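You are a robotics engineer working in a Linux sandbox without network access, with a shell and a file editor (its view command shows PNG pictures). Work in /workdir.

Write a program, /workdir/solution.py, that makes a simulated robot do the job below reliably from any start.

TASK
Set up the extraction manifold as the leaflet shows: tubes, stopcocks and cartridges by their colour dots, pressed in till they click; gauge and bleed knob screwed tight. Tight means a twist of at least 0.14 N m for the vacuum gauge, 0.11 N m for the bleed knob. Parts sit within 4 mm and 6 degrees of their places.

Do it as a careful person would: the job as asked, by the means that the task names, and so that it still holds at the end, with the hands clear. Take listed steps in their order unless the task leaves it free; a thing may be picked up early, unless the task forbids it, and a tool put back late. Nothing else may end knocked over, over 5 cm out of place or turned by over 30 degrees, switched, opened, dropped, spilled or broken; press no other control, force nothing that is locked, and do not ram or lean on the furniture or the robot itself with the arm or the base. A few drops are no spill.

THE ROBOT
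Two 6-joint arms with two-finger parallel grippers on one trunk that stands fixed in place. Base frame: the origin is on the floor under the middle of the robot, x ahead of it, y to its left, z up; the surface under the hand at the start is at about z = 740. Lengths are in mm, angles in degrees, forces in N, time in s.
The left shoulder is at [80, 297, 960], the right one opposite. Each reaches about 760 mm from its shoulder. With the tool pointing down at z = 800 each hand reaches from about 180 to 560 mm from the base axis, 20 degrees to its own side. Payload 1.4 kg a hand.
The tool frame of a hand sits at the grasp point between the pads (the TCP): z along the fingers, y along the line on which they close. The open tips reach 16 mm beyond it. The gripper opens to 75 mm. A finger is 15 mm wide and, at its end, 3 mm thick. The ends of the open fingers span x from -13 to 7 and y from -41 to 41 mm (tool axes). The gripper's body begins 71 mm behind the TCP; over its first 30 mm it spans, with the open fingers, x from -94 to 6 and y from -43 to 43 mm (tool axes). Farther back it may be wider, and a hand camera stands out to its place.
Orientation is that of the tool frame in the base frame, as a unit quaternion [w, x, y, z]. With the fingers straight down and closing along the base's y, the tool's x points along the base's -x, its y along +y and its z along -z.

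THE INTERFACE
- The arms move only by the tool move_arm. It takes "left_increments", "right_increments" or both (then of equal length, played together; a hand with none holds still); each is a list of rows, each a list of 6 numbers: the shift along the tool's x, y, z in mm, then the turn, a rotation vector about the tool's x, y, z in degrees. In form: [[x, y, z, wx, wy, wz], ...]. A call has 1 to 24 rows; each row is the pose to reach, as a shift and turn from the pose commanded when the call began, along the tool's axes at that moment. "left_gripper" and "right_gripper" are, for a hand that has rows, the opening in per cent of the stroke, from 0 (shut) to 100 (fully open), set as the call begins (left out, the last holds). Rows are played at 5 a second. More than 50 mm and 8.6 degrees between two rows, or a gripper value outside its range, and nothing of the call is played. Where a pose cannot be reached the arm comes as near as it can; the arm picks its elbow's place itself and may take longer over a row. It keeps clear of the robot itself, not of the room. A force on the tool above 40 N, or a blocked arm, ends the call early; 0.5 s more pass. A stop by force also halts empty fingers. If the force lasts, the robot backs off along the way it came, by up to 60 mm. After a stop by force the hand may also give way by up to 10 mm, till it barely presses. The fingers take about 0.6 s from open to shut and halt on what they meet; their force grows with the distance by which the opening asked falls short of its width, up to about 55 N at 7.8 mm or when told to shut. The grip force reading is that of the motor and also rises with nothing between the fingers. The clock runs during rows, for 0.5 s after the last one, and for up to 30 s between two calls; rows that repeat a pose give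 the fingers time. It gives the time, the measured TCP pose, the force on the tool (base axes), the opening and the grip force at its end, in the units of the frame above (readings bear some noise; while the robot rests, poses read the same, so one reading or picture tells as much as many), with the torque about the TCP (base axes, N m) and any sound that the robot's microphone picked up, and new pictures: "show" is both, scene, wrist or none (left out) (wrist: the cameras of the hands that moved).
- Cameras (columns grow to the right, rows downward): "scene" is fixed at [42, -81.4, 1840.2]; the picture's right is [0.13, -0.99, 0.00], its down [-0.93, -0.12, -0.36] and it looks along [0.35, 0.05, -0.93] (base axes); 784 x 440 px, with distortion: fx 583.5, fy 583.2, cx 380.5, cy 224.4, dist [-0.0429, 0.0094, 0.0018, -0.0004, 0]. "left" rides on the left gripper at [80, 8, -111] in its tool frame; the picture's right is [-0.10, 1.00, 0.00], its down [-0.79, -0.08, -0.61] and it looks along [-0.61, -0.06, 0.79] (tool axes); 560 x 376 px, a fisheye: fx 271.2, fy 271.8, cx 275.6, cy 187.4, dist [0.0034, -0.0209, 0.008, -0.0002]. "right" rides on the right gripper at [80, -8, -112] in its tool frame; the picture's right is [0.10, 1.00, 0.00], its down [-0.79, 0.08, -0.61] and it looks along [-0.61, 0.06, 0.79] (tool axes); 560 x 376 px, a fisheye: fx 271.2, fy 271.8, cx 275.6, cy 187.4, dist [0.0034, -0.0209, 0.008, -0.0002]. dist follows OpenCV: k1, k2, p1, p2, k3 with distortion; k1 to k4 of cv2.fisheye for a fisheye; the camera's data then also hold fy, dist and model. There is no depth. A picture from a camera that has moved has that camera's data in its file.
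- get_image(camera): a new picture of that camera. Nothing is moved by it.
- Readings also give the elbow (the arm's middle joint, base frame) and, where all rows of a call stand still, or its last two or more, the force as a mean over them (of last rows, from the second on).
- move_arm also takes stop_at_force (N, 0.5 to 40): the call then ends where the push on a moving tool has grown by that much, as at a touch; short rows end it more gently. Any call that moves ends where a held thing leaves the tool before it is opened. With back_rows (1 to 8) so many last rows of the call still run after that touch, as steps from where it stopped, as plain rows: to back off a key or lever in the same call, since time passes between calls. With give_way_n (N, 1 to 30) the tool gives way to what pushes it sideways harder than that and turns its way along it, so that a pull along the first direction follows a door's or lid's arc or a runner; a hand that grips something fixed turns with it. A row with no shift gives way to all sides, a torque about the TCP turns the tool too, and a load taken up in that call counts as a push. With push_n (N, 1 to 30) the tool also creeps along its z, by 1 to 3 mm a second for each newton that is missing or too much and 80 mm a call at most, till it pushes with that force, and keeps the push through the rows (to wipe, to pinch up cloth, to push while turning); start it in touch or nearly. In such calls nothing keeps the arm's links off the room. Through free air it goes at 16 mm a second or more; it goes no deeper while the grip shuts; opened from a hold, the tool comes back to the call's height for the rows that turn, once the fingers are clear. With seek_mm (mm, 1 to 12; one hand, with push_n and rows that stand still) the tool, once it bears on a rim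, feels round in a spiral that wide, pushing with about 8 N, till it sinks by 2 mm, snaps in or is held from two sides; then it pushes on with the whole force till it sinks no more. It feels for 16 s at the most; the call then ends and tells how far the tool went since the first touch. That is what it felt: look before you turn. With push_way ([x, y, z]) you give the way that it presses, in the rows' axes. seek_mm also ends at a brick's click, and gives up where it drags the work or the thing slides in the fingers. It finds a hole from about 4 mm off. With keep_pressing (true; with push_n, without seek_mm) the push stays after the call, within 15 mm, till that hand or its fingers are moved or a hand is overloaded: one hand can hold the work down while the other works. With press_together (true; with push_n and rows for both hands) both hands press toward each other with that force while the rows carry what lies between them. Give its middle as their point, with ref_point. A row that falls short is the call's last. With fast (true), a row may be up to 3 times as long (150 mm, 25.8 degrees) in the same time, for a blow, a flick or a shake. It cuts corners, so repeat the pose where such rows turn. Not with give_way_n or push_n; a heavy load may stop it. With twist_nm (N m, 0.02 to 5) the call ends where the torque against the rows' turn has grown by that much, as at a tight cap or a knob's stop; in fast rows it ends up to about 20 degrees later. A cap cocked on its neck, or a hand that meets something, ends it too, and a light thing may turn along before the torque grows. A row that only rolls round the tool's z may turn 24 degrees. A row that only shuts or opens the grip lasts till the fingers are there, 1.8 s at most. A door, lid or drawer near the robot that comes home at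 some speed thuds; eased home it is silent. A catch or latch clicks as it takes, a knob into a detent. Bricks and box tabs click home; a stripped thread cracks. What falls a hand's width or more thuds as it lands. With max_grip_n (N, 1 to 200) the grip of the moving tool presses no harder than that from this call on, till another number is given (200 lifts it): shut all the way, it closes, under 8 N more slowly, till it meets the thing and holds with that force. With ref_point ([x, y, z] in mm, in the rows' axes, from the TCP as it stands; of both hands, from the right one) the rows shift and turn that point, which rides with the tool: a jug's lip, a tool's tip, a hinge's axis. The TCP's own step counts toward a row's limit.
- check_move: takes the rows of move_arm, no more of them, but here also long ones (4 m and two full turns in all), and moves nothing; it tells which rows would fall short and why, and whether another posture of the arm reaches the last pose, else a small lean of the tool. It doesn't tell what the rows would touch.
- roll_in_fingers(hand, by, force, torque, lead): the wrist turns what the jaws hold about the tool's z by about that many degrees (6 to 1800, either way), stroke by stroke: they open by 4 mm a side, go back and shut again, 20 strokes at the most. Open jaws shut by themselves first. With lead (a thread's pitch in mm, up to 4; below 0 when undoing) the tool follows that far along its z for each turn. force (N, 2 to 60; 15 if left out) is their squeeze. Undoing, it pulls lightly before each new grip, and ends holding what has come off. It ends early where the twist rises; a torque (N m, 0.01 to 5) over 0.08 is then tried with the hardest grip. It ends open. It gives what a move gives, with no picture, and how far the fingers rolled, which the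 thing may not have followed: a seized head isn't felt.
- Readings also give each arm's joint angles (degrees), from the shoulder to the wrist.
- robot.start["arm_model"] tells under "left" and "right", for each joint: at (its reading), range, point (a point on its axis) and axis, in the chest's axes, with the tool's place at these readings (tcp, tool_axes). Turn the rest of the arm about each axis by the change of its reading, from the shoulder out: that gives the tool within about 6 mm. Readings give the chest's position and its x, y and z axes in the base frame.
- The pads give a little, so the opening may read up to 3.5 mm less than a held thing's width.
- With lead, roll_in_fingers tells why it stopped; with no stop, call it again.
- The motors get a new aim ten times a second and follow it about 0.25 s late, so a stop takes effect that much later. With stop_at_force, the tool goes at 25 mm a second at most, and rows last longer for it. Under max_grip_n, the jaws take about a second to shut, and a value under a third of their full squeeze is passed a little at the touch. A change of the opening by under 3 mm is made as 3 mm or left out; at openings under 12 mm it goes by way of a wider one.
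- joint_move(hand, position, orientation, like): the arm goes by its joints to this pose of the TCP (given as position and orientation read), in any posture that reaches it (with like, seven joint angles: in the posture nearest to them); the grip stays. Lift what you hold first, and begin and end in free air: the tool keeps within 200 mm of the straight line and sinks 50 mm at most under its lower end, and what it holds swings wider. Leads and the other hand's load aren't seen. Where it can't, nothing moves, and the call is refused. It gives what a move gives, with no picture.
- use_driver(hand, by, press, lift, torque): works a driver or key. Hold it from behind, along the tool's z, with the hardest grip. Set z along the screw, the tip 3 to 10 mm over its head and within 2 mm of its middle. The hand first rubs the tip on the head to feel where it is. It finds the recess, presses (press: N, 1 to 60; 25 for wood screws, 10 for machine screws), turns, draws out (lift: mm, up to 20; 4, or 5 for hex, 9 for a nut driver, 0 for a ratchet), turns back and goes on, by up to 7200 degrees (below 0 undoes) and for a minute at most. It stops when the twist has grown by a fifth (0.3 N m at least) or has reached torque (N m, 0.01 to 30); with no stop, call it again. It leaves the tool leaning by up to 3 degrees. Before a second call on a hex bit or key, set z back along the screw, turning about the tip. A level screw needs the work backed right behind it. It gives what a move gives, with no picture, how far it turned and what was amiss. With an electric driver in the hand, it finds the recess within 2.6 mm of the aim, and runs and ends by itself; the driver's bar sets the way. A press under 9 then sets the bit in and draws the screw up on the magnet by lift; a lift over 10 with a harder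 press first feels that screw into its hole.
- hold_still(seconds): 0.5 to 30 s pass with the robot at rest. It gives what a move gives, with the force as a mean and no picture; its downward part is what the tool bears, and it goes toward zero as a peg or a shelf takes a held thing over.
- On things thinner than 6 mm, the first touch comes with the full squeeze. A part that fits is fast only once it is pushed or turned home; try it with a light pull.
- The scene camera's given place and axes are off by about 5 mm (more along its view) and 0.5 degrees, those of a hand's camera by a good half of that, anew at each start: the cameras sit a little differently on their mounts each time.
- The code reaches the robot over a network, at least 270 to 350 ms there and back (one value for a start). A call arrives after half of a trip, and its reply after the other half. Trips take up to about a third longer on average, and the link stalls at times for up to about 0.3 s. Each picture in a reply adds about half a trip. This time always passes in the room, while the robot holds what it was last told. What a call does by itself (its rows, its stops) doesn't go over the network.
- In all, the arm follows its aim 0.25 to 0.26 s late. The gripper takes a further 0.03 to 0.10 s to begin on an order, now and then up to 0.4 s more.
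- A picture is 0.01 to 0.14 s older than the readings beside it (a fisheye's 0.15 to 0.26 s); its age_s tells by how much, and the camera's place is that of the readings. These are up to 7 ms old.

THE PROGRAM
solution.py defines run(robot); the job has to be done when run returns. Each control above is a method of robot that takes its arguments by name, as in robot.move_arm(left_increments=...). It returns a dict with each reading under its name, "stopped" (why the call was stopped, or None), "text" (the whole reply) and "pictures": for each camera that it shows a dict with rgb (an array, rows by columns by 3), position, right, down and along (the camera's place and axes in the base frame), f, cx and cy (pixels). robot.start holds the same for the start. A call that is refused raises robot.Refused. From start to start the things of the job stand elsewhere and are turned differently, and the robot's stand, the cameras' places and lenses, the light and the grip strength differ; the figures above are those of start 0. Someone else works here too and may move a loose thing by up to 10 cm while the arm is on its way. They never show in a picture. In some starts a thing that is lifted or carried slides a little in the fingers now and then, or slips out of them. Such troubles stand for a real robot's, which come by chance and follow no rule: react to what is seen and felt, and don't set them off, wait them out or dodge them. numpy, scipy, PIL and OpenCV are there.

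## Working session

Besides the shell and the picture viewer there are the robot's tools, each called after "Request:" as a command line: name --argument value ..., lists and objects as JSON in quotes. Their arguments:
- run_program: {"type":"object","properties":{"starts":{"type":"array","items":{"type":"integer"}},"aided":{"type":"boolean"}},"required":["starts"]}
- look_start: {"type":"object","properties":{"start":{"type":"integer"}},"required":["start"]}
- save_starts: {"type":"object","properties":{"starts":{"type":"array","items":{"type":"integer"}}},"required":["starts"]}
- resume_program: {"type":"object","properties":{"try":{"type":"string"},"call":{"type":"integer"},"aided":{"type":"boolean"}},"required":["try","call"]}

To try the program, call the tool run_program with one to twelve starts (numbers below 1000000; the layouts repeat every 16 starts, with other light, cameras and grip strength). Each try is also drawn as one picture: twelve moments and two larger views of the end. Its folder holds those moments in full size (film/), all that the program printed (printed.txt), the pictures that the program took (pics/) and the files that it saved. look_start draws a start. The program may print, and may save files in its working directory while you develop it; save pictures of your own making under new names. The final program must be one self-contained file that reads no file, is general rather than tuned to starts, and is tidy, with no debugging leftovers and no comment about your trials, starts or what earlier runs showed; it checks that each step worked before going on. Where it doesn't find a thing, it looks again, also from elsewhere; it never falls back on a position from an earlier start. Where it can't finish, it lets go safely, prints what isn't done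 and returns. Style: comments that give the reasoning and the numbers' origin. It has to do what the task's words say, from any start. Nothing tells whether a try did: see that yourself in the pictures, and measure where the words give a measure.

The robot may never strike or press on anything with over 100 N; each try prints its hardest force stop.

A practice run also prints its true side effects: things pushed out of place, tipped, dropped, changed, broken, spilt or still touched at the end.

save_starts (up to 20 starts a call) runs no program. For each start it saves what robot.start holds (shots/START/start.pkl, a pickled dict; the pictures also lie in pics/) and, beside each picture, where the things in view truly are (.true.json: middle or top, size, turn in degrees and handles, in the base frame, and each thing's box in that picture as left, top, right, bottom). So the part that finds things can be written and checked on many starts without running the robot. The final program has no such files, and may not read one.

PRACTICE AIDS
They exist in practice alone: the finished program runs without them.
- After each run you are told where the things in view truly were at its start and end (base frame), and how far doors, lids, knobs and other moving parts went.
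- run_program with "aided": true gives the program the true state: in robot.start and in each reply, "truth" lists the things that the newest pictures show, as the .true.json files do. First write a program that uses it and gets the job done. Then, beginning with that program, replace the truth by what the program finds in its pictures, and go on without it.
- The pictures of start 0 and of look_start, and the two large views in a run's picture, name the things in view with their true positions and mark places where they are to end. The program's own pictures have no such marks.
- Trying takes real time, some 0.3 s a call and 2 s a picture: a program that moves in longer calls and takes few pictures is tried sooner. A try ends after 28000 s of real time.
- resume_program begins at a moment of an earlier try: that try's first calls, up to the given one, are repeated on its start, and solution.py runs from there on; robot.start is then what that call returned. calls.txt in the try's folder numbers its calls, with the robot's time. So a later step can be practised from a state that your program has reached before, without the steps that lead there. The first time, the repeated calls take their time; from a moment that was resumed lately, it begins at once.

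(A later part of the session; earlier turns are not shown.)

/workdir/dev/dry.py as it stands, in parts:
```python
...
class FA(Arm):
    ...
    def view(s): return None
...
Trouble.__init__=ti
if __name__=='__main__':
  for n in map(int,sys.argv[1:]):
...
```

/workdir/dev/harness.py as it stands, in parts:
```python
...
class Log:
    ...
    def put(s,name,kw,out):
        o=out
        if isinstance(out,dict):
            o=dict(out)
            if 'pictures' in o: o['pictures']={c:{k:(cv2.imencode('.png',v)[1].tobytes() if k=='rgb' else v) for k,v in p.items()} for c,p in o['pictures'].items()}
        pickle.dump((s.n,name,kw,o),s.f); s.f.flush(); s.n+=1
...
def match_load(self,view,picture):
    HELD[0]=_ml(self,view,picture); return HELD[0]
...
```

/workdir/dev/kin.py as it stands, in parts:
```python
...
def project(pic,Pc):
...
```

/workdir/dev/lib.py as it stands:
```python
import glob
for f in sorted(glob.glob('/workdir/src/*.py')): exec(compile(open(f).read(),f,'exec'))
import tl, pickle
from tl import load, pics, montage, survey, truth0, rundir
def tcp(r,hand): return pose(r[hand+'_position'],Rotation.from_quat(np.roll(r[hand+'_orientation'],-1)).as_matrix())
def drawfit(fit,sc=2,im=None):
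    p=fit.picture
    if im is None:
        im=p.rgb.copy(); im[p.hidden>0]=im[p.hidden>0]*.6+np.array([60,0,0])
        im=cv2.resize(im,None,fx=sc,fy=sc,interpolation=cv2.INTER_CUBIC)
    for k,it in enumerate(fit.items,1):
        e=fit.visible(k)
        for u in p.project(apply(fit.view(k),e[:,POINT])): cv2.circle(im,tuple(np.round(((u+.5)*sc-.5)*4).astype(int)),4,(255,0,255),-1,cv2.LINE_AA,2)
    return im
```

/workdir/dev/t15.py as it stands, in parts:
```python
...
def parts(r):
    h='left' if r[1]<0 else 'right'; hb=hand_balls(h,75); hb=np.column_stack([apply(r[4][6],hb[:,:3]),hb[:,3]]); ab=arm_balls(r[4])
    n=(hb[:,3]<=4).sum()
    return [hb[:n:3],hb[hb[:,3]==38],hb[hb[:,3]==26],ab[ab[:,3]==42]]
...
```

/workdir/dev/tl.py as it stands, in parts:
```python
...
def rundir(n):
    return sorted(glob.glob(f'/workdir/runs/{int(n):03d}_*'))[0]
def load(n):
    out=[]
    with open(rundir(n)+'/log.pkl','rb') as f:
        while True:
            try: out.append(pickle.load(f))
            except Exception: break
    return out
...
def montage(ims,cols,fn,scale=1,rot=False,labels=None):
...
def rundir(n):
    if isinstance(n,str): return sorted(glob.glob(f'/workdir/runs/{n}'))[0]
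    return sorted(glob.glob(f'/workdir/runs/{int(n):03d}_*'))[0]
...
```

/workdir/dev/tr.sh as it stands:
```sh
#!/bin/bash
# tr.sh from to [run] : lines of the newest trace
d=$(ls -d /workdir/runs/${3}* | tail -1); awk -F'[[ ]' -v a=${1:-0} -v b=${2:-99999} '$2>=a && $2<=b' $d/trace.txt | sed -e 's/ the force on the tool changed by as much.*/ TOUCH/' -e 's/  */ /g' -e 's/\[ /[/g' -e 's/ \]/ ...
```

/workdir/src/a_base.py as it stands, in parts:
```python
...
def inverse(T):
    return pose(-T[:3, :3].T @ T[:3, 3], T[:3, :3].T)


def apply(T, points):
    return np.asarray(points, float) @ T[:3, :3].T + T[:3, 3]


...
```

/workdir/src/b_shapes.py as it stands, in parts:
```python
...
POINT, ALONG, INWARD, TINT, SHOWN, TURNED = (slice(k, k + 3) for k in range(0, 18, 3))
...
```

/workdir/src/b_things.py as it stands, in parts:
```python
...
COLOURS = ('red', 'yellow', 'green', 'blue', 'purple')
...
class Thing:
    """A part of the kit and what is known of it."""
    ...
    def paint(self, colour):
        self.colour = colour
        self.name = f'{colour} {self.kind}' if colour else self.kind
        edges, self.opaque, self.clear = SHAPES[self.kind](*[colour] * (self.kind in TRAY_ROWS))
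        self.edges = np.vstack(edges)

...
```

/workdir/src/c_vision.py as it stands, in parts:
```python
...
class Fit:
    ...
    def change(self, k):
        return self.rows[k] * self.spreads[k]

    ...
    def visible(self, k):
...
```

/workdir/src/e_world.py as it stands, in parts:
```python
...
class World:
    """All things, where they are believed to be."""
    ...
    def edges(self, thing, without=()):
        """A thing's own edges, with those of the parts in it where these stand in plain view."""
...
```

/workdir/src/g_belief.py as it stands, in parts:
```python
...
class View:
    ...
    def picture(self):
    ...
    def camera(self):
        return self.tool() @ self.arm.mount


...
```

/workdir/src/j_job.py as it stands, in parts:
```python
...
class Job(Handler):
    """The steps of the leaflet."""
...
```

Request:
run_program --starts '[13,0]'

```text
start 13: the program ran to its end; ended at 1536 s after 711 calls; force stops 0; side effects: none; picture: runs/022_start13/film.png
truly, at the start (base frame, mm): manifold rack middle [407.0, -270.0, 794.0], turned -80.0 degrees; manifold lid middle [566.0, -225.0, 761.0], turned -110.0 degrees; red collection tube middle [461.0, 364.0, 794.0], turned -88.0 degrees; yellow collection tube middle [464.0, 280.0, 794.0], turned -88.0 degrees; green collection tube middle [457.0, 448.0, 794.0], turned -88.0 degrees; blue collection tube middle [462.0, 322.0, 794.0], turned -88.0 degrees; purple collection tube middle [459.0, 406.0, 794.0], turned -88.0 degrees; red stopcock middle [363.0, 318.0, 779.0], turned -88.0 degrees; red extraction cartridge middle [411.0, 404.0, 781.0], turned -88.0 degrees; yellow stopcock middle [358.0, 444.0, 779.0], turned -88.0 degrees; yellow extraction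 cartridge middle [414.0, 320.0, 781.0], turned -88.0 degrees; green stopcock middle [365.0, 276.0, 779.0], turned -88.0 degrees; green extraction cartridge middle [413.0, 362.0, 781.0], turned -88.0 degrees; blue stopcock middle [360.0, 402.0, 779.0], turned -88.0 degrees; blue extraction cartridge middle [416.0, 278.0, 781.0], turned -88.0 degrees; purple stopcock middle [361.0, 360.0, 779.0], turned -88.0 degrees
truly, at the end (base frame, mm): manifold rack middle [460.0, 74.0, 804.0], turned -84.0 degrees; manifold lid middle [458.0, 72.0, 865.0], turned -84.0 degrees; red collection tube middle [451.0, 164.0, 804.0], turned -180.0 degrees; red stopcock middle [445.0, 161.0, 896.0], turned -84.0 degrees; red extraction cartridge middle [448.0, 162.0, 942.0], turned -157.0 degrees; yellow stopcock middle [449.0, 126.0, 896.0], turned -85.0 degrees; yellow extraction cartridge middle [451.0, 126.0, 942.0], turned -146.0 degrees; green stopcock middle [452.0, 90.0, 896.0], turned -83.0 degrees; green extraction cartridge middle [456.0, 90.0, 942.0], turned -144.0 degrees; blue stopcock middle [456.0, 55.0, 896.0], turned -96.0 degrees; blue extraction cartridge middle [459.0, 54.0, 942.0], turned -144.0 degrees; purple stopcock middle [460.0, 19.0, 896.0], turned -92.0 degrees; purple extraction cartridge middle [463.0, 19.0, 942.0], turned 77.0 degrees; blanking stopper middle [467.0, -17.0, 891.0], turned -118.0 degrees; vacuum gauge middle [363.0, 94.0, 786.0], turned -130.0 degrees; bleed knob middle [369.0, 30.0, 780.0], turned -143.0 degrees
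calls 712 real 3382s cpu 64s troubles 2

start 0: the program ran to its end; ended at 1460 s after 651 calls; force stops 0; side effects: none; picture: runs/022_start0/film.png
truly, at the start (base frame, mm): manifold rack middle [443.0, -416.0, 794.0], turned -66.0 degrees; manifold lid middle [598.0, -369.0, 761.0], turned -98.0 degrees; red collection tube middle [439.0, 209.0, 794.0], turned -87.0 degrees; yellow collection tube middle [444.0, 126.0, 794.0], turned -87.0 degrees; green collection tube middle [434.0, 293.0, 794.0], turned -87.0 degrees; blue collection tube middle [441.0, 167.0, 794.0], turned -87.0 degrees; purple collection tube middle [436.0, 251.0, 794.0], turned -87.0 degrees; red stopcock middle [342.0, 162.0, 779.0], turned -87.0 degrees; red extraction cartridge middle [388.0, 248.0, 781.0], turned -87.0 degrees; yellow stopcock middle [335.0, 287.0, 779.0], turned -87.0 degrees; yellow extraction cartridge middle [393.0, 165.0, 781.0], turned -87.0 degrees; green stopcock middle [345.0, 120.0, 779.0], turned -87.0 degrees; green extraction cartridge middle [391.0, 206.0, 781.0], turned -87.0 degrees; blue stopcock middle [337.0, 245.0, 779.0], turned -87.0 degrees; blue extraction cartridge middle [396.0, 123.0, 781.0], turned -87.0 degrees; purple stopcock middle [340.0, 203.0, 779.0], turned -87.0 degrees
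truly, at the end (base frame, mm): manifold rack middle [471.0, -86.0, 804.0], turned -85.0 degrees; manifold lid middle [471.0, -86.0, 865.0], turned -85.0 degrees; red collection tube middle [464.0, 4.0, 804.0], turned -155.0 degrees; red stopcock middle [459.0, 4.0, 896.0], turned -97.0 degrees; red extraction cartridge middle [462.0, 5.0, 942.0], turned -138.0 degrees; yellow stopcock middle [463.0, -32.0, 896.0], turned -87.0 degrees; yellow extraction cartridge middle [466.0, -32.0, 942.0], turned -117.0 degrees; green stopcock middle [466.0, -68.0, 896.0], turned -77.0 degrees; green extraction cartridge middle [469.0, -68.0, 942.0], turned -139.0 degrees; blue stopcock middle [469.0, -104.0, 896.0], turned -80.0 degrees; blue extraction cartridge middle [472.0, -103.0, 943.0], turned -135.0 degrees; purple stopcock middle [473.0, -140.0, 896.0], turned -75.0 degrees; purple extraction cartridge middle [476.0, -139.0, 943.0], turned 158.0 degrees; blanking stopper middle [479.0, -175.0, 891.0], turned -125.0 degrees; vacuum gauge middle [374.0, -62.0, 786.0], turned -9.0 degrees; bleed knob middle [380.0, -126.0, 780.0], turned -32.0 degrees
calls 652 real 3102s cpu 63s troubles 1
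```

View /workdir/runs/022_start13/film.png

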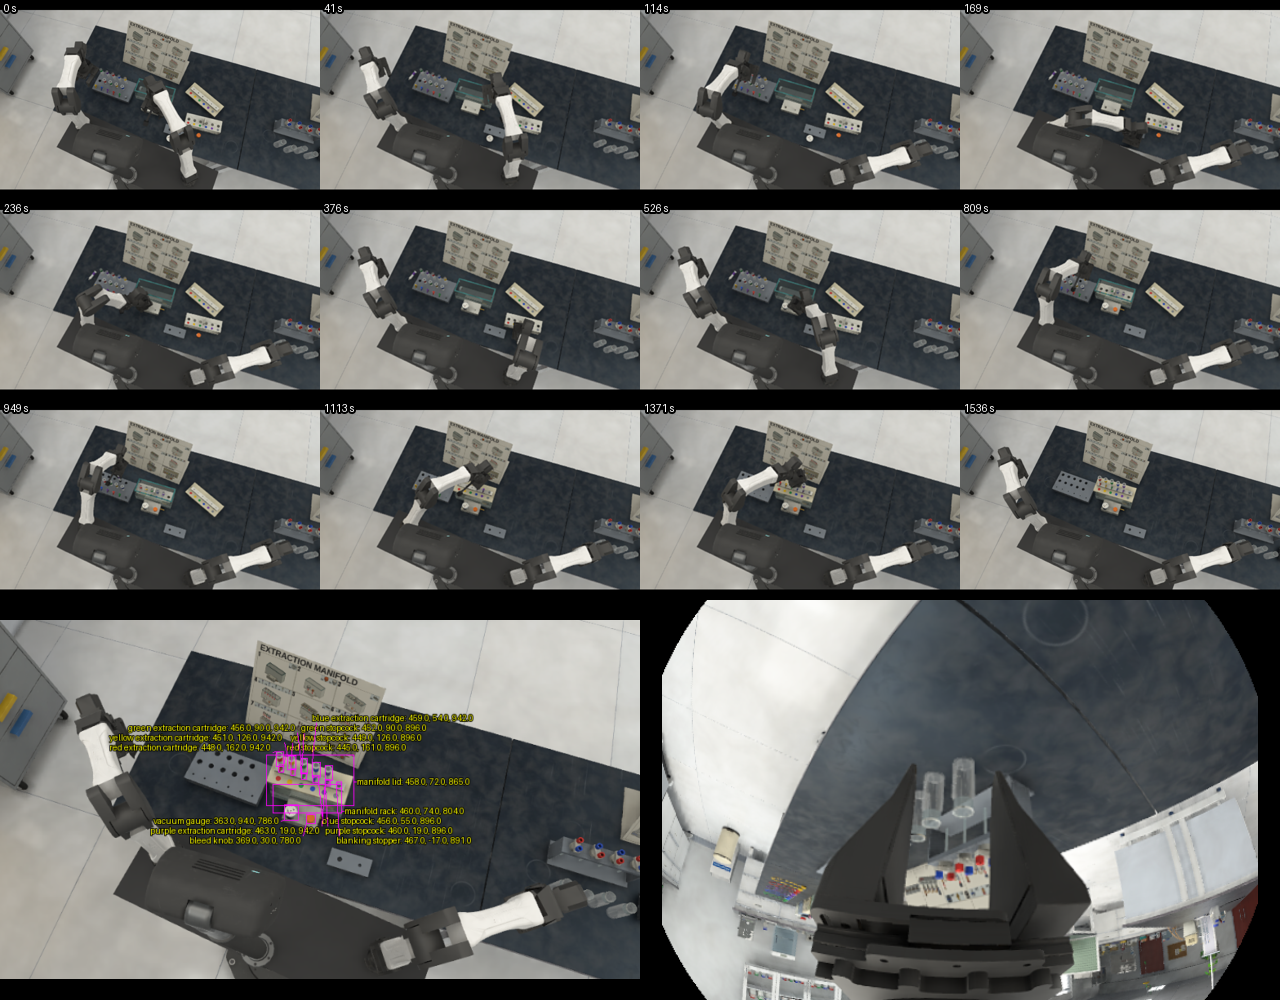

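```bash
cd /workdir; for r in 022_start13 022_start0; do echo $r; grep -E "TROUBLE|>> (seize|release|drag|relocate|screw)" runs/$r/trace.txt | sed -e 's/  */ /g' -e 's/\[ /[/g' | cut -c1-130; done
```

```text
022_start13
[60 213s] >> seize gauge@bench[243.3 -117.9 740. ] left lean20 tilt0 h30
[65 236s] TROUBLE the gauge is not quite where it seemed
[65 237s] >> seize gauge@bench[243.2 -118.1 740. ] left lean20 tilt0 h30
[84 300s] >> release off [-0.5 -0.2 2.2] tilt 0.2
[86 303s] >> screw gauge
[129 642s] >> seize knob@bench[333. -270.1 740. ] right lean30 tilt0 h22
[150 719s] >> release off [0.7 -0.6 1.9] tilt 0.0
[152 724s] >> screw knob
[205 1196s] >> seize rack@bench[407.4 -269.9 740.7] right lean40 tilt0 h97
[230 1290s] >> release off [-0.1 0.4 0.2] tilt 0.3
[235 1306s] >> seize purple tube@tray[-63. 48. 4.] left lean20 tilt0 h90
[254 1389s] >> release off [0.6 0.6 -2.4] tilt 0.2
[257 1398s] >> seize blue tube@tray[21. 48. 4.] left lean10 tilt0 h90
[274 1475s] >> release off [0.2 -0.4 -1. ] tilt 0.3
[277 1486s] >> seize green tube@tray[-105. 48. 4.] left lean30 tilt0 h93
[295 1572s] >> release off [-0.5 1.4 -2. ] tilt 0.5
[297 1580s] >> seize yellow tube@tray[63. 48. 4.] left lean20 tilt0 h90
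[315 1646s] >> release off [0.4 -0.5 -2.4] tilt 0.1
[317 1653s] >> seize red tube@tray[-21. 48. 4.] left lean10 tilt0 h90
[333 1717s] >> release off [-1.8 1.3 -1.8] tilt 0.2
[335 1725s] >> seize purple cartridge@bench[403.9 526.5 747.2] left lean70 tilt0 h65
[347 1775s] >> relocate tray
[350 1789s] TROUBLE the tray was not seen where it had been
[358 1831s] >> release off [1.1 0.5 -2.6] tilt 0.4
[360 1839s] >> seize purple cartridge@tray[-105. 0. 4.] left lean10 tilt0 h45
[378 1922s] >> release off [0.2 0.7 -0.5] tilt 0.1
[380 1928s] >> seize lid@bench[567.6 -229. 738.9] right lean40 tilt0 h42
[398 1989s] >> release off [-0.6 0.5 -2.3] tilt 0.2
[401 1996s] >> seize plug@tray[105. -48. 22.] left lean25 tilt0 h21
[422 2076s] >> release off [-0. 0.6 0.1] tilt 0.5
[424 2080s] >> seize purple stopcock@tray[-21. -48. 22.] left lean20 tilt0 h29
[444 2167s] >> release off [-1.7 0.2 -1.5] tilt 0.7
[446 2170s] >> seize blue stopcock@tray[-63. -48. 22.] left lean20 tilt0 h29
[467 2245s] >> release off [-0.7 0.3 -1.2] tilt 0.3
[469 2248s] >> seize green stopcock@tray[63. -48. 22.] left lean20 tilt0 h29
[491 2347s] >> release off [0.5 0.8 -0.9] tilt 0.6
[493 2350s] >> seize yellow stopcock@tray[-105. -48. 22.] left lean20 tilt0 h29
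[514 2422s] >> release off [-0.3 2. -1.4] tilt 0.5
[518 2427s] >> seize red stopcock@tray[21. -48. 22.] left lean20 tilt0 h29
[537 2488s] >> release off [-1.2 0. -0.3] tilt 0.2
[539 2492s] >> seize purple cartridge@tray[21. 48. 4.] left lean25 tilt0 h45
[587 2765s] >> release off [-2.2 2.1 -0.4] tilt 1.4
[589 2770s] >> seize blue cartridge@tray[63. 0. 4.] left lean35 tilt0 h45
[617 2888s] >> release off [-0.5 -1. -1. ] tilt 0.4
[619 2893s] >> seize green cartridge@tray[-21. 0. 4.] left lean35 tilt0 h45
[649 3041s] >> release off [-1.8 2.5 -0. ] tilt 0.9
[652 3051s] >> seize yellow cartridge@tray[21. 0. 4.] left lean35 tilt0 h45
[672 3160s] >> release off [-2.4 1.7 0.4] tilt 0.8
[675 3172s] >> seize red cartridge@tray[-63. 0. 4.] left lean35 tilt0 h45
[704 3358s] >> release off [-1.4 4. 0.8] tilt 1.6
022_start0
[62 230s] >> seize gauge@bench[245.5 22.4 740. ] right lean30 tilt0 h30
[82 305s] >> release off [0.2 -0.1 1.9] tilt 0.1
[84 309s] >> screw gauge
[121 551s] >> seize knob@bench[287.7 -73.1 740. ] right lean20 tilt0 h22
[140 616s] >> release off [0.3 -0.3 1.4] tilt 0.3
[142 621s] >> screw knob
[189 1060s] >> seize rack@bench[443.4 -420.2 740.6] right lean20 tilt0 h97
[193 1072s] >> relocate rack
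[197 1088s] TROUBLE the rack was not seen where it had been
[197 1088s] >> seize rack@bench[424.4 -496.1 740.2] right lean20 tilt0 h97
[216 1168s] >> release off [-1.2 0. -0.1] tilt 0.3
[219 1178s] >> seize purple tube@tray[-63. 48. 4.] left lean40 tilt0 h93
[237 1264s] >> release off [1.9 -0.7 -0.7] tilt 0.2
[240 1274s] >> seize blue tube@tray[21. 48. 4.] right lean35 tilt0 h90
[260 1368s] >> release off [-0.4 0.1 -1.4] tilt 0.3
[262 1375s] >> seize green tube@tray[-105. 48. 4.] left lean40 tilt0 h90
[280 1444s] >> release off [2.4 -0.9 -1.1] tilt 0.5
[283 1453s] >> seize yellow tube@tray[63. 48. 4.] left lean25 tilt0 h90
[299 1520s] >> release off [0.6 -1.1 -1.6] tilt 0.2
[301 1527s] >> seize red tube@tray[-21. 48. 4.] left lean20 tilt0 h90
[316 1600s] >> release off [-0.5 -1.1 -0.9] tilt 0.2
[319 1613s] >> seize purple cartridge@bench[535.3 316.8 747.3] left lean65 tilt0 h58
[336 1678s] >> release off [2.6 -0. 0. ] tilt 0.9
[339 1693s] >> drag lid@bench[600.8 -374.7 738.8]
[350 1728s] >> relocate lid
[352 1732s] >> seize lid@bench[466.8 -358.3 739.6] right lean10 tilt0 h40
[367 1792s] >> release off [-1. -0.1 -2.4] tilt 0.3
[370 1800s] >> seize plug@tray[105. -48. 22.] right lean10 tilt0 h20
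[391 1882s] >> release off [-0.2 0.1 -1.3] tilt 0.6
[393 1888s] >> seize purple stopcock@tray[-21. -48. 22.] right lean30 tilt0 h29
[413 1977s] >> release off [-0.5 0.7 -0.8] tilt 0.5
[415 1981s] >> seize blue stopcock@tray[-63. -48. 22.] right lean40 tilt0 h29
[435 2072s] >> release off [0.2 -0.8 -0.4] tilt 0.2
[437 2077s] >> seize green stopcock@tray[63. -48. 22.] right lean20 tilt0 h29
[458 2162s] >> release off [-2.3 -0.1 -1.6] tilt 0.9
[460 2166s] >> seize yellow stopcock@tray[-105. -48. 22.] left lean25 tilt0 h29
[481 2265s] >> release off [0.5 0.5 -0.2] tilt 0.6
[483 2268s] >> seize red stopcock@tray[21. -48. 22.] left lean20 tilt0 h29
[505 2356s] >> release off [-1.8 0.6 -1.6] tilt 0.6
[507 2359s] >> seize purple cartridge@tray[-105. 48. 4.] left lean50 tilt0 h45
[535 2487s] >> release off [1.7 -2.2 -0.4] tilt 1.2
[537 2494s] >> seize blue cartridge@tray[63. 0. 4.] left lean45 tilt0 h45
[567 2651s] >> release off [-6.6 6.4 -0.7] tilt 1.5
[570 2662s] >> seize green cartridge@tray[-21. -0. 4.] left lean40 tilt0 h45
[590 2773s] >> release off [0.9 -0.1 0.2] tilt 0.2
[592 2783s] >> seize yellow cartridge@tray[21. 0. 4.] left lean35 tilt0 h45
[612 2893s] >> release off [-0.7 1.7 0.1] tilt 0.5
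[615 2907s] >> seize red cartridge@tray[-63. -0. 4.] left lean35 tilt0 h45
[644 3078s] >> release off [-3. 1.1 0.9] tilt 0.5
```

```bash
cd /workdir/dev; W=210 ./tr.sh 446 469 022_start13;  W=210 ./tr.sh 539 589 022_start13
```

```text
[446 2170s] l 4 d [-0.8 -0.6 29.9] err [-0.7 -0.6 0.1] 0.1 at [463.9 17.6 944.] F [0.7 -0.6 -0.7] T [1 1 -1] gap 28.3 
[446 2170s] CHECKPOINT fit_on_lid blue stopcock
[446 2170s] >> seize blue stopcock@tray[-63. -48. 22.] left lean20 tilt0 h29
[447 2171s] l 4 d [-16.6 10.8 34.2] err [0.8 -0.9 -0.6] 0.2 at [447.5 28.7 978.4] F [3.1 -1.2 0.1] T [-6 2 -3] gap 28.3 
[448 2175s] l 20 d [-78.4 365. -115.] err [0.5 0.5 -1.9] 0.4 at [371.3 404.1 860.4] F [1.8 -0.1 0.4] T [-2 -2 -2] gap 28.3 
[449 2177s] l 4 d [0.6 -0.5 -33.] err [1. -0.5 0.] 0.3 at [371.8 403.1 827.5] F [-0.2 0. 0.7] T [0 2 -1] gap 28.3 {open: 28.0}
[450 2178s] look l d [-0.3 -0.3 -0.1 0. 0. 0.] sp [0.8 0.7 0.5] lid:47/80 rack:73/57 tank:20/69 tray:180/87 stand:78/100
[451 2180s] l 3 d [-1.3 0.4 -12.1] err [-0.3 -0.8 0.] 0.5 at [370.5 403.2 815.3] F [-0.7 0.1 0.1] T [1 2 0] gap 28.3 
[452 2183s] l 5 d [0.5 1.5 -17.9] err [0.1 0.4 0.] 0.1 at [370.9 404.4 797.4] F [0.3 0.7 0.5] T [-2 1 -1] gap 28.3 {stop_at_force: 6}
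[453 2184s] l 1 d [-0.1 -0.1 -0.3] err [0. 0.3 -0.3] 0.3 at [370.8 404.3 797.2] F [-0.3 -0.3 0.5] T [2 -1 2] gap 10.4 {max_grip_n: 200, open: 0.0}
[454 2187s] l 4 d [0.2 -0.2 28.4] err [0.3 0.2 -1.5] 0.1 at [371.1 404.5 825.6] F [0. 0.1 0.1] T [0 1 -2] gap 10.4 
[454 2187s] >> put blue stopcock@lid[18. 0. 35.]
[455 2191s] l 4 d [-0.1 -0.3 34.7] err [-0. 0.2 -0.3] 0.1 at [371.1 404.7 860.4] F [0.3 -0.2 -0.2] T [0 -5 1] gap 10.4 
[456 2200s] l 19 d [76.6 -331.2 117.2] err [-0.2 -0.3 0.1] 0.1 at [445.8 64. 979.8] F [3.3 -0.7 -0.3] T [-1 1 -4] gap 10.4 
[457 2203s] l 4 d [17.9 -10.1 -34.3] err [-0.5 0.1 0.6] 0.2 at [463.6 53.5 945.2] F [-0.6 -0.1 0.4] T [1 -1 -2] gap 10.4 
[458 2204s] look l d [-1.1 -0.2 -0.7 0. 0. 0.1] sp [0.6 0.8 0.4] lid:150/74 stand:44/100 HELD?
[459 2209s] l 5 d [-0. 0.4 -17.8] err [0.6 -0.2 -1.1] 0.5 at [464.2 53.5 928.5] F [0.3 -0.3 0.6] T [0 3 -4] gap 10.4 
[460 2211s] look l d [0.3 -0.2 0. -0. -0. 0.] sp [0.6 0.7 0.4] lid:149/72 tank:10/91 stand:50/100 HELD?
[461 2214s] l 2 d [-0.4 1. -3.5] err [0. 0.5 -0.9] 0.2 at [463.5 54.5 925.2] F [1.1 -0.2 0.3] T [0 -2 -3] gap 10.4 {stop_at_force: 8}
[462 2216s] l 1 d [-0.2 -0.6 -1.1] err [-0.2 -0.1 0.5] 0.3 at [463.2 53.9 924.1] F [0.4 0.6 1.1] T [1 3 0] gap 10.4 {stop_at_force: 8}
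[463 2220s] l 5 d [-0.2 0.7 -5.6] err [-0.4 0.6 0.8] 0.2 at [463. 54.6 918.4] F [0.5 -0.9 0.2] T [0 0 1] gap 10.4 
[464 2226s] l 5 d [-0.6 -0.1 -1.5] err [1.7 -1.4 0.7] 0.3 at [462.5 54.5 916.9] F [-1.5 0.8 -0.7] T [-3 2 0] gap 10.3 
[465 2230s] l 2 d [0.4 -0.3 -0.5] err [-0.2 -0.4 -0.4] 0.3 at [462.9 54.2 916.4] F [-0.1 -1.5 -0.2] T [2 1 1] gap 10.3 
[465 2230s] offset [-0.6 0.1 1.8]
[466 2240s] l 13 d [0.1 0. -3.7] err [4.7 -2.6 2.7] 0.9 at [463. 54.2 912.6] F [-1. 0.7 2.4] T [4 1 -3] gap 10.3 heard: snap
[467 2245s] l 2 d [0. 0.1 0.8] err [0.1 0.1 0.9] 0.3 at [463. 54.3 913.4] F [-0.6 -1.1 1.3] T [10 11 -1] gap 10.3 
[467 2245s] offset [-0.7 0.3 -1.2]
[467 2245s] >> release off [-0.7 0.3 -1.2] tilt 0.3
[468 2247s] l 1 d [0.1 0. -0.7] err [0.2 0.1 0.2] 0.3 at [463.1 54.3 912.7] F [-0.7 -0.9 0.4] T [2 0 -1] gap 28.3 {open: 28.0}
[469 2248s] l 4 d [-0.1 -0.3 29.2] err [-0. -0.3 -0.6] 0.2 at [463. 54. 942.2] F [-0.6 0.9 0.6] T [-1 -4 3] gap 28.3 
[469 2248s] CHECKPOINT fit_on_lid green stopcock
[469 2248s] >> seize green stopcock@tray[63. -48. 22.] left lean20 tilt0 h29
[539 2491s] l 4 d [-0.3 -0.1 28.6] err [-0.4 -0. -1.2] 0.1 at [453.3 158.7 941.8] F [0.2 -0.9 0.] T [0 -1 -2] gap 27.8 
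[539 2491s] CHECKPOINT fit_on_lid purple cartridge
[539 2492s] >> seize purple cartridge@tray[21. 48. 4.] left lean25 tilt0 h45
[540 2494s] l 4 d [-19.9 7.3 33.2] err [-0.1 0.8 -1.6] 0.1 at [433.5 166.5 975.2] F [-0.3 -0.4 -0.7] T [-5 0 -1] gap 27.8 
[541 2498s] l 11 d [35.1 151.1 -125.9] err [0.2 -1. 1.5] 0.3 at [469.3 320.8 847.8] F [0.2 -0.2 1.4] T [1 6 -1] gap 36.8 {open: 37.0}
[542 2499s] look l d [-0.4 -0. -0.2 -0. 0. -0.] sp [0.7 0.8 0.4] tray:183/93 leaflet:39/85
[543 2501s] l 3 d [-0.6 1.1 -11.5] err [0. 0.2 -0.6] 0.3 at [469.1 322.1 836.6] F [0.7 0.1 0.2] T [2 2 0] gap 36.8 
[544 2503s] l 5 d [0.1 -0.1 -23.7] err [0.2 0.1 0.5] 0.4 at [469.2 322. 812.8] F [1. 1.4 -0.2] T [-1 0 -1] gap 36.8 
[545 2505s] l 5 d [-0.1 0.2 -18.9] err [0.1 0.4 -0.5] 0.4 at [469.2 322.2 793.7] F [0.2 0.2 0.1] T [1 0 1] gap 36.8 {stop_at_force: 6}
[546 2507s] l 1 d [-0.2 0. -0.3] err [-0.1 0.4 -0.8] 0.5 at [469. 322.2 793.4] F [-0.6 -0.2 0.8] T [-3 2 -1] gap 16.2 {max_grip_n: 200, open: 0.0}
[547 2512s] l 6 d [0.6 0.8 39.4] err [0.5 0.8 -1.3] 0.1 at [469.5 322.9 833.1] F [-0.4 0.6 0.3] T [-3 -3 -3] gap 16.2 
[547 2512s] >> put purple cartridge@lid[54. 0. 62.]
[548 2519s] l 10 d [-0.1 0.3 180.7] err [-0.9 1.6 1.] 0.2 at [468.6 324.6 1014.1] F [0.7 -0.6 -0.1] T [2 2 0] gap 16.2 
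[549 2527s] l 17 d [-2.5 -298.6 -27.3] err [-0.7 0.7 1.6] 0.6 at [466.1 19.5 987.] F [-0.9 0.4 -0.9] T [5 3 -4] gap 16.2 
[550 2529s] look l d [-0.3 1. -0.2 -0.1 0.2 -0.] sp [0.6 0.8 0.6] lid:140/78 stand:40/100 leaflet:35/81 HELD [-0.3 -0.6 -0.1 0.8 -2.6 -0.4] 26 0.6
[551 2536s] l 5 d [1.4 -1.6 -16.5] err [1.2 -1.1 -0.5] 0.3 at [468.5 18. 970.5] F [-3.2 1.5 -0.5] T [-1 -2 -3] gap 16.1 
[552 2538s] look l d [-0.3 -0.5 -0. 0. 0.1 -0.] sp [0.6 0.8 0.5] lid:146/76 stand:48/100 leaflet:36/77 HELD [0.6 -0.5 -0.1 0.2 0.1 -0.1] 27 0.63
[553 2547s] l 5 d [-2.1 1.1 -6.] err [-1.3 0.1 -2.3] 0.7 at [466.4 18.9 965.5] F [2.1 -1.5 0.6] T [0 2 -3] gap 16.1 {stop_at_force: 8}
[554 2551s] l 2 d [1.8 -1. -0.2] err [0.5 -0.9 -0.] 0.3 at [468.1 17.9 965.4] F [1.1 0. 0.4] T [1 0 -3] gap 16.1 {stop_at_force: 8}
[555 2558s] l 5 d [-0.2 1.2 -2.6] err [0.3 0.2 3.3] 0.5 at [467.9 19.2 962.8] F [1. -0.3 7.1] T [3 1 1] gap 16.1 
[556 2566s] l 5 d [0.1 0.6 0.6] err [3. -1.3 3.4] 1.0 at [468. 19.8 963.3] F [2.7 -2. 4.8] T [2 4 3] gap 16.1 
[557 2571s] l 2 d [0.4 -1.1 2.] err [0.5 -0.5 2.1] 0.3 at [468.4 18.7 965.3] F [-1.4 0.6 -0.3] T [1 -1 1] gap 16.1 
[557 2571s] offset [1. -0.7 10.]
[557 2571s] offset [1. -0.7 10.]
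[558 2576s] l 2 d [0.8 -0.4 7.5] err [0.8 -0.4 1.6] 0.3 at [469.2 18.3 972.9] F [-1.5 -0.3 -1.2] T [-3 0 0] gap 16.1 
[559 2581s] l 1 d [-1.5 1. -1.3] err [0.2 0.4 0.3] 0.3 at [467.8 19.3 971.6] F [-1.4 1.6 -0.8] T [-1 -2 0] gap 16.1 
[560 2583s] look l d [-0.2 -0.1 -0. 0. 0. 0.] sp [0.6 0.8 0.5] lid:146/76 stand:43/100 leaflet:28/62 HELD [0.9 -0.5 0.2 0.4 1.7 -0.2] 24 0.56
[561 2588s] l 3 d [-2.1 1.1 -6.7] err [-2. 1.2 -2.8] 0.7 at [465.7 20. 965.2] F [1.6 -1.5 0.9] T [-1 1 -5] gap 16.1 {stop_at_force: 8}
[562 2592s] l 2 d [2.3 -1.4 1.7] err [0.3 -0.2 1.4] 0.2 at [467.9 18.6 967.] F [-1.4 0.4 -0.4] T [-3 0 -1] gap 16.1 {stop_at_force: 8}
[563 2599s] l 5 d [0.7 -0.1 -4.3] err [1. -0.3 3.] 0.2 at [468.6 18.5 962.7] F [-1.1 0.4 5.9] T [3 5 3] gap 16.1 
[564 2606s] l 5 d [0.1 0.9 0.4] err [3.2 -1.2 3.4] 1.2 at [468.7 19.5 963.1] F [1.5 -1.1 4.1] T [4 0 0] gap 16.1 
[565 2612s] l 2 d [1.4 -0.3 0.6] err [1.5 0.6 0.6] 0.3 at [470. 19.1 963.7] F [1.1 -0.4 0.2] T [-1 2 0] gap 16.1 
[565 2612s] offset [2.7 0.1 8.1]
[566 2629s] l 13 d [-1.5 -0.2 -1.3] err [4.8 -4.4 6.6] 2.0 at [468.5 18.9 962.4] F [1.1 0. 6.9] T [2 1 -2] gap 16.1 
[567 2634s] l 2 d [2.9 -0.8 1.2] err [1.4 -1. 1.2] 0.4 at [471.4 18.1 963.7] F [0.1 -0.7 0.6] T [2 -1 -2] gap 16.1 
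[567 2634s] offset [4.4 -1. 8.1]
[567 2634s] offset [4.4 -1. 8.1]
[568 2639s] l 2 d [1.5 -0.4 8.3] err [1.5 -0.4 0.4] 0.3 at [472.9 17.7 972.1] F [-2. 0.9 -1.1] T [6 0 2] gap 16.1 
[569 2643s] l 2 d [-5.3 1.7 -1.] err [0.1 0.6 -0.7] 0.2 at [467.7 19.5 971.] F [1.6 -1.5 0.1] T [-4 0 0] gap 16.1 
[570 2646s] look l d [0.1 0.4 0.4 -0. 0. 0.] sp [0.6 0.8 0.5] lid:144/77 stand:40/100 HELD [0.9 -0.5 0.1 0.6 1.8 -0.3] 22 0.51
[571 2652s] l 2 d [0.2 -1.7 -1.] err [-0.5 0.2 1.6] 0.1 at [468.3 18.2 969.7] F [-1.1 0.5 -1.6] T [-1 3 1] gap 16.1 {stop_at_force: 8}
[572 2657s] l 3 d [-0.6 -1.1 -5.1] err [-1.1 -0.9 -1.] 0.6 at [467.7 17. 964.5] F [0.3 0.5 0.] T [-1 -3 -4] gap 16.1 {stop_at_force: 8}
[573 2664s] l 4 d [0.5 1. -1.9] err [-0.6 0.1 3.] 0.1 at [468.2 18. 962.7] F [0.2 -0.8 4.6] T [2 8 1] gap 16.1 
[574 2671s] l 5 d [0.2 0.8 -0.2] err [3.3 -1.3 2.7] 1.0 at [468.4 18.9 962.5] F [-1.7 1.7 -0.7] T [0 0 1] gap 16.1 
[575 2676s] l 2 d [0.7 -0.7 0.9] err [0.9 0.1 0.9] 0.3 at [469.1 18.2 963.4] F [-1.4 0.5 0.8] T [-4 2 -4] gap 16.1 
[575 2676s] offset [1.7 -0.8 7.8]
[575 2676s] offset [1.7 -0.8 7.8]
[576 2681s] l 2 d [1.3 -0.1 9.2] err [1.3 -0.1 1.1] 0.6 at [470.3 18.1 972.8] F [2.2 -1.1 0.5] T [-1 6 2] gap 16.1 
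[577 2685s] l 1 d [-3.1 1.6 -1.5] err [-0.2 0.9 -0.5] 0.1 at [467.3 19.7 971.2] F [-2.7 0.8 -1.4] T [3 -8 0] gap 16.1 
[578 2687s] look l d [-0.5 -1. -0.3 0. 0. 0.] sp [0.6 0.8 0.5] lid:145/77 stand:41/100 HELD [1.1 -0.6 0.2 0.5 2.8 -0.3] 25 0.58
[579 2692s] l 2 d [-1.2 0.5 -5.4] err [-0.9 -0.7 -1.7] 0.6 at [465.6 19.2 966.5] F [2. -1.1 -0.1] T [-1 0 1] gap 16.1 {stop_at_force: 8}
[580 2696s] l 1 d [1.2 0.4 -0.4] err [0.3 -0.3 0.4] 0.1 at [466.8 19.7 966.2] F [1. -0.8 0.5] T [0 1 3] gap 16.1 {stop_at_force: 8}
[581 2704s] l 5 d [-0.2 1.1 -4.4] err [0.1 0.8 1.9] 0.5 at [466.5 20.9 961.7] F [0.7 -0.7 4.1] T [1 3 2] gap 16.1 
[582 2712s] l 5 d [-0.2 0.4 -0.5] err [3.1 -1.8 2.6] 1.3 at [466.3 21.3 961.2] F [-0.1 -0.5 2.6] T [1 -2 2] gap 16.1 
[583 2717s] l 2 d [0.2 -0.3 0.4] err [-0. 0.1 0.4] 0.3 at [466.6 21. 961.6] F [-1. 0.3 -1.5] T [-3 1 -3] gap 16.1 
[583 2717s] offset [-1.1 1.3 5.8]
[584 2734s] l 13 d [-0.4 0.6 -2.8] err [6.3 -3.9 5.3] 2.2 at [466.2 21.7 958.6] F [0.8 -0.5 3.4] T [-3 1 -2] gap 16.1 
[585 2740s] l 2 d [0.4 -0.4 0.6] err [0. 0.2 0.7] 0.5 at [466.6 21.3 959.3] F [1.8 -0.7 1.9] T [0 3 -3] gap 16.1 
[585 2740s] offset [-1.2 1.2 3.6]
[586 2760s] l 17 d [-1. 1.2 -4.4] err [6. -3.7 4.] 2.1 at [465.6 22.5 954.7] F [-0.1 -0.5 0.3] T [-3 -5 3] gap 16.1 heard: snap
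[587 2765s] l 2 d [0.2 -0.1 0.5] err [-0.8 1.1 0.6] 0.4 at [465.8 22.4 955.3] F [0.8 -0.6 2.5] T [11 12 0] gap 16.1 
[587 2765s] offset [-2.2 2.1 -0.4]
[587 2765s] >> release off [-2.2 2.1 -0.4] tilt 1.4
[588 2768s] l 1 d [0.2 -1. 0.2] err [-0.6 0.1 0.8] 0.3 at [466. 21.4 955.5] F [-1.3 0.4 -0.8] T [-2 3 1] gap 37.1 {open: 37.0}
[589 2770s] l 7 d [0.4 -0.1 52.] err [0.6 0.1 0.5] 0.2 at [466.6 21.5 1007.9] F [-0.5 1.1 -0.3] T [-3 -4 -2] gap 37.1 
[589 2770s] CHECKPOINT fit_on_lid blue cartridge
[589 2770s] >> seize blue cartridge@tray[63. 0. 4.] left lean35 tilt0 h45
```

```bash
cd /workdir/dev; cat > hv.py <<'E'
# hv.py [-o] run:n ... : zoomed crops of the held thing (raw | overlay)
from lib import *
import sys
np.set_printoptions(precision=1,suppress=True,linewidth=200)
@functools.cache
def looks(run):
    out={}
    with open(rundir(run+'*')+'/looks.pkl','rb') as f:
        while True:
            try: r=pickle.load(f); out[r['n']]=r
            except EOFError: break
    for i,name,kw,o in load(run+'*'):
        if i in out: out[i]['data']=o['pictures'][out[i]['hand']]
    return out
class FakeView(View):
    def __init__(s,r,w):
        s.data=dict(r['data']); s.data['rgb']=cv2.imdecode(np.frombuffer(s.data['rgb'],np.uint8),1); s.gap=r['gap']; s.r=r
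        s.arm=SimpleNamespace(mount=r['mount'],grasp=r['grasp'],hold=r['hold'],hand=r['hand']); s.hold=r['hold']
        s.load=r['load'] and Thing(*r['load'].split()[::-1])
    def tool(s): return s.r['tool']
def scene(run,n):
    r=looks(run)[n]; w=World(); by={}
    for k in w.parts:
        for t,c in zip(w.parts[k],COLOURS): t.paint(c)
    by={t.name:t for t in w.things}
    for name,(T,seat,depth) in r['things'].items(): by[name].pose=T; by[name].seat=seat and by[seat]; by[name].depth=depth
    w.stocked=True; job=Job.__new__(Job); job.world=w
    return job,FakeView(r,w)
def crop(v,fits=(),at=None,sc=4,box=(36,50),things=()):
    p=v.picture(); im=cv2.resize(p.rgb,None,fx=sc,fy=sc,interpolation=cv2.INTER_CUBIC)
    im=(255*(im/255.)**.8).astype(np.uint8)
    dot=lambda u,c: cv2.circle(im,tuple(np.round(((u+.5)*sc-.5)*4).astype(int)),4,c,-1,cv2.LINE_AA,2)
    for fit in fits:
        for k,it in enumerate(fit.items,1):
            for u in p.project(apply(fit.view(k),fit.visible(k)[:,POINT])): dot(u,(0,255,0))
    for T,pts,c in things:
        for u in p.project(apply(inverse(v.camera())@T,pts)): dot(u,c)
    c=(p.project(apply(inverse(v.arm.mount),at))*sc).astype(int)
    im=np.pad(im,((400,400),(400,400),(0,0))); c+=400
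    return np.ascontiguousarray(im[c[1]-box[1]*sc:c[1]+box[1]*sc,c[0]-box[0]*sc:c[0]+box[0]*sc][::-1,::-1])
def args():
    for a in sys.argv[1:]:
        run,ns=a.split(':')
        for n in ns.split(','): yield run.replace('_','_start'),int(n)
if __name__=='__main__':
    A=[];B=[];L=[]
    for run,n in args():
        job,v=scene(run,n); at=apply(v.hold,(0,0,v.load.edges[:,2].max()*.45)); f=job.match_load(v,v.picture())
        if f: print(n,f.change(1),f.last['count'],round(f.last['share'],2))
        box=(30,62) if v.load.kind=='cartridge' else (30,36)
        A.append(crop(v,(),at,box=box)); B.append(crop(v,[f] if f else [],at,box=box)); L.append(n)
    montage(A+B,len(A),'a',labels=L+L)
E
OMP_NUM_THREADS=1 python hv.py 022_13:550,552,578 022_0:550,581,604 2>&1 | tail; grep -E "HELD" ../runs/022_start0/trace.txt | sed -e 's/  */ /g' -e 's/look.*HELD/HELD/' | tail -32 | tr '\n' ';'
```

```text
578 [ 1.1 -0.6  0.2  0.5  2.8 -0.3] 25 0.58
581 [-0.4  0.   0.1 -0.3 -2.4  0.3] 29 0.59
Traceback (most recent call last):
  File "/workdir/dev/hv.py", line 48, in <module>
    job,v=scene(run,n); at=apply(v.hold,(0,0,v.load.edges[:,2].max()*.45)); f=job.match_load(v,v.picture())
          ~~~~~^^^^^^^
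  File "/workdir/dev/hv.py", line 22, in scene
    r=looks(run)[n]; w=World(); by={}
      ~~~~~~~~~~^^^
KeyError: 604
[296 1502s] HELD [ 0.5 -0.1 0.2 0. 0. -0. ] 20 0.74;[311 1577s] HELD [ 0. -0. 0. -0.1 0.1 0. ] 23 0.82;[313 1583s] HELD [ 0. -0.1 0. -0.2 0.1 0.1] 27 0.96;[331 1656s] HELD?;[333 1660s] HELD?;[362 1770s] HELD [-0.4 0.4 0.1 0.5 -0.2 -0.1] 99 0.74;[364 1774s] HELD [-0.4 0.4 0.1 0.5 -0.2 -0.1] 98 0.74;[382 1840s] HELD?;[384 1847s] HELD?;[404 1933s] HELD [-0.7 -0. -0.7 0.1 0.1 -0.1] 13 0.52;[406 1939s] HELD [-0.8 -0.1 -0.8 -0. -0.1 0. ] 13 0.52;[426 2019s] HELD [-0.5 -0.3 -0.5 0.1 -0.4 -0.4] 16 0.62;[428 2027s] HELD [-0.5 -0.3 -0.4 0.1 -0.3 -0.4] 18 0.69;[449 2119s] HELD [ 1.1 -0.1 0.9 -0. -0.5 -0. ] 13 0.5;[451 2126s] HELD [ 1.2 -0.2 1. -0. -0.6 -0.1] 13 0.5;[472 2217s] HELD [-0.1 0.3 -0. -0.2 -0.5 0.6] 19 0.7;[474 2223s] HELD [ 0.2 0.2 0.3 -0.2 0.1 0.5] 17 0.63;[494 2295s] HELD?;[496 2302s] HELD?;[518 2390s] HELD?;[520 2398s] HELD?;[528 2432s] HELD?;[550 2540s] HELD?;[552 2549s] HELD?;[560 2593s] HELD?;[581 2707s] HELD [-0.4 0. 0.1 -0.3 -2.4 0.3] 29 0.59;[583 2717s] HELD?;[603 2821s] HELD [-0.4 -0.3 -0.6 0. -1.4 -0. ] 25 0.53;[605 2832s] HELD?;[625 2939s] HELD [ 0.6 0. 0.3 -0.4 0.1 0.3] 22 0.5;[627 2947s] HELD?;[635 2990s] HELD?;
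```

```bash
cd /workdir/dev; OMP_NUM_THREADS=1 python hv.py 022_13:552,578 022_0:520,552,583,627 2>&1 | tail
```

```text
552 [ 0.6 -0.5 -0.1  0.2  0.1 -0.1] 27 0.63
578 [ 1.1 -0.6  0.2  0.5  2.8 -0.3] 25 0.58
```

View /workdir/v/a.png

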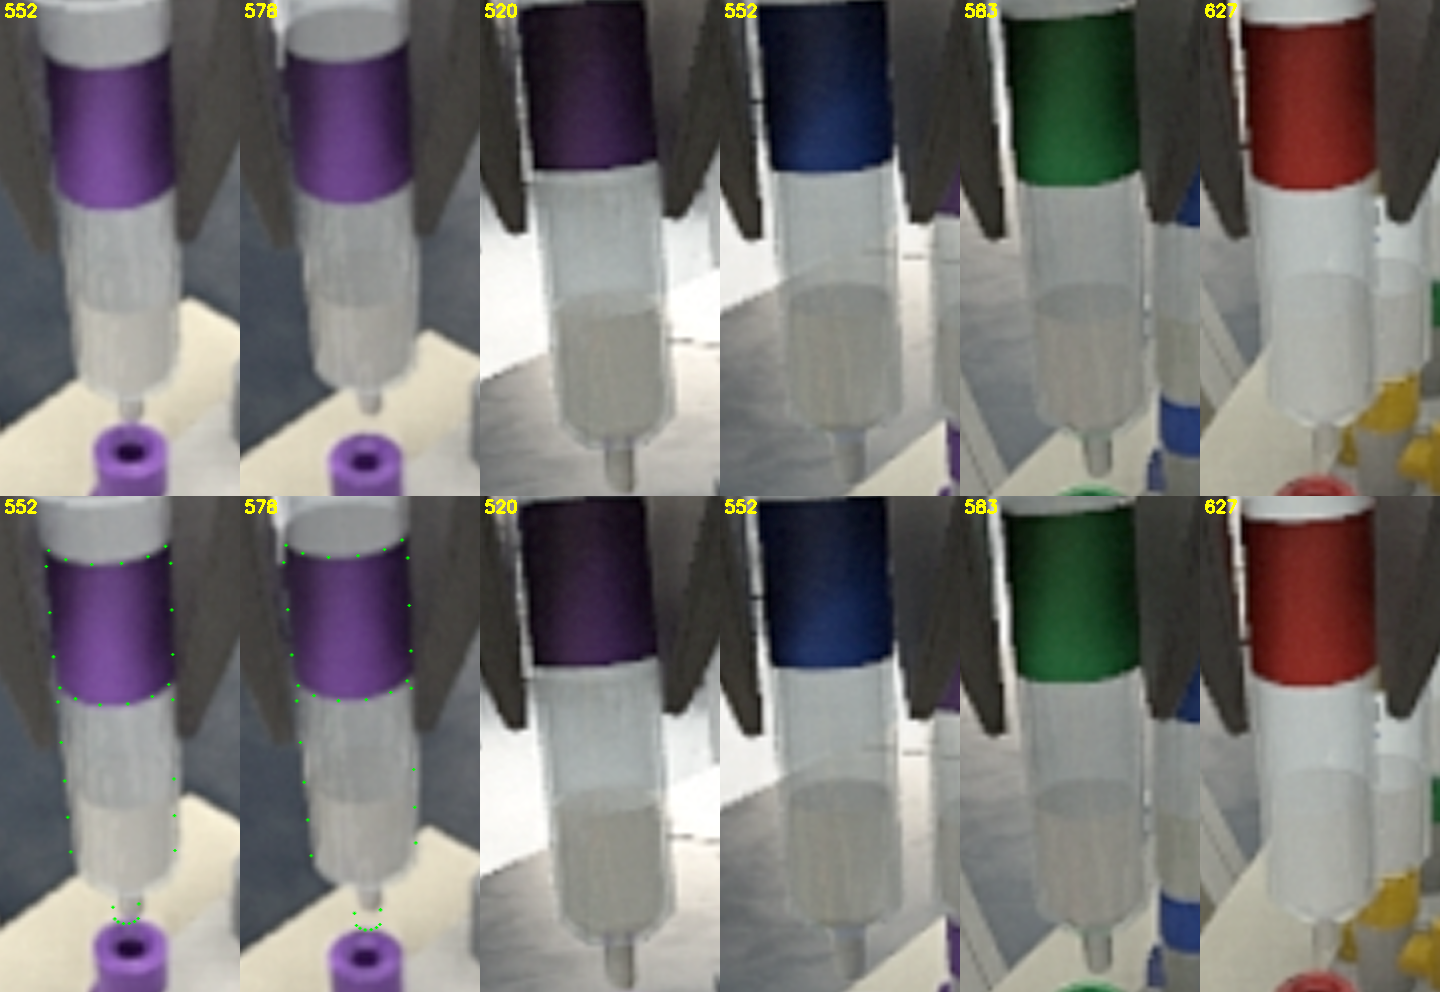

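```bash
cd /workdir/dev; grep -E "HELD" ../runs/022_start13/trace.txt | sed -e 's/  */ /g' -e 's/look.*HELD/HELD/' | tail -30 | head -14| tr '\n' ';'; OMP_NUM_THREADS=1 python hv.py 022_13:437,460,484 022_0:406,451,496 2>&1 | tail
```

```text
[393 1970s] HELD [-0.9 0.2 -0. 0.3 0.1 0.1] 115 0.71;[395 1974s] HELD [-0.9 0.3 0.1 0.2 0.1 0.1] 115 0.71;[413 2043s] HELD?;[415 2047s] HELD?;[435 2121s] HELD [-0.2 -0. 0. -0.1 -0.1 0. ] 13 0.52;[437 2127s] HELD?;[458 2204s] HELD?;[460 2211s] HELD?;[480 2285s] HELD [ 0.1 0.2 0.2 -0.1 -0.3 0.2] 20 0.77;[482 2291s] HELD [ 0.1 0.1 0.2 -0.2 -0.2 0.3] 19 0.68;[505 2385s] HELD?;[507 2392s] HELD [ 0.6 -0.2 0.6 0.3 0. -0.3] 15 0.6;[528 2451s] HELD [ 0.3 0.1 0.3 -0.1 -0.5 0.1] 20 0.71;[530 2456s] HELD [ 0.3 0.1 0.2 -0.1 -0.5 0.1] 22 0.79;Traceback (most recent call last):
  File "/workdir/dev/hv.py", line 48, in <module>
    job,v=scene(run,n); at=apply(v.hold,(0,0,v.load.edges[:,2].max()*.45)); f=job.match_load(v,v.picture())
          ~~~~~^^^^^^^
  File "/workdir/dev/hv.py", line 22, in scene
    r=looks(run)[n]; w=World(); by={}
      ~~~~~~~~~~^^^
KeyError: 484
```

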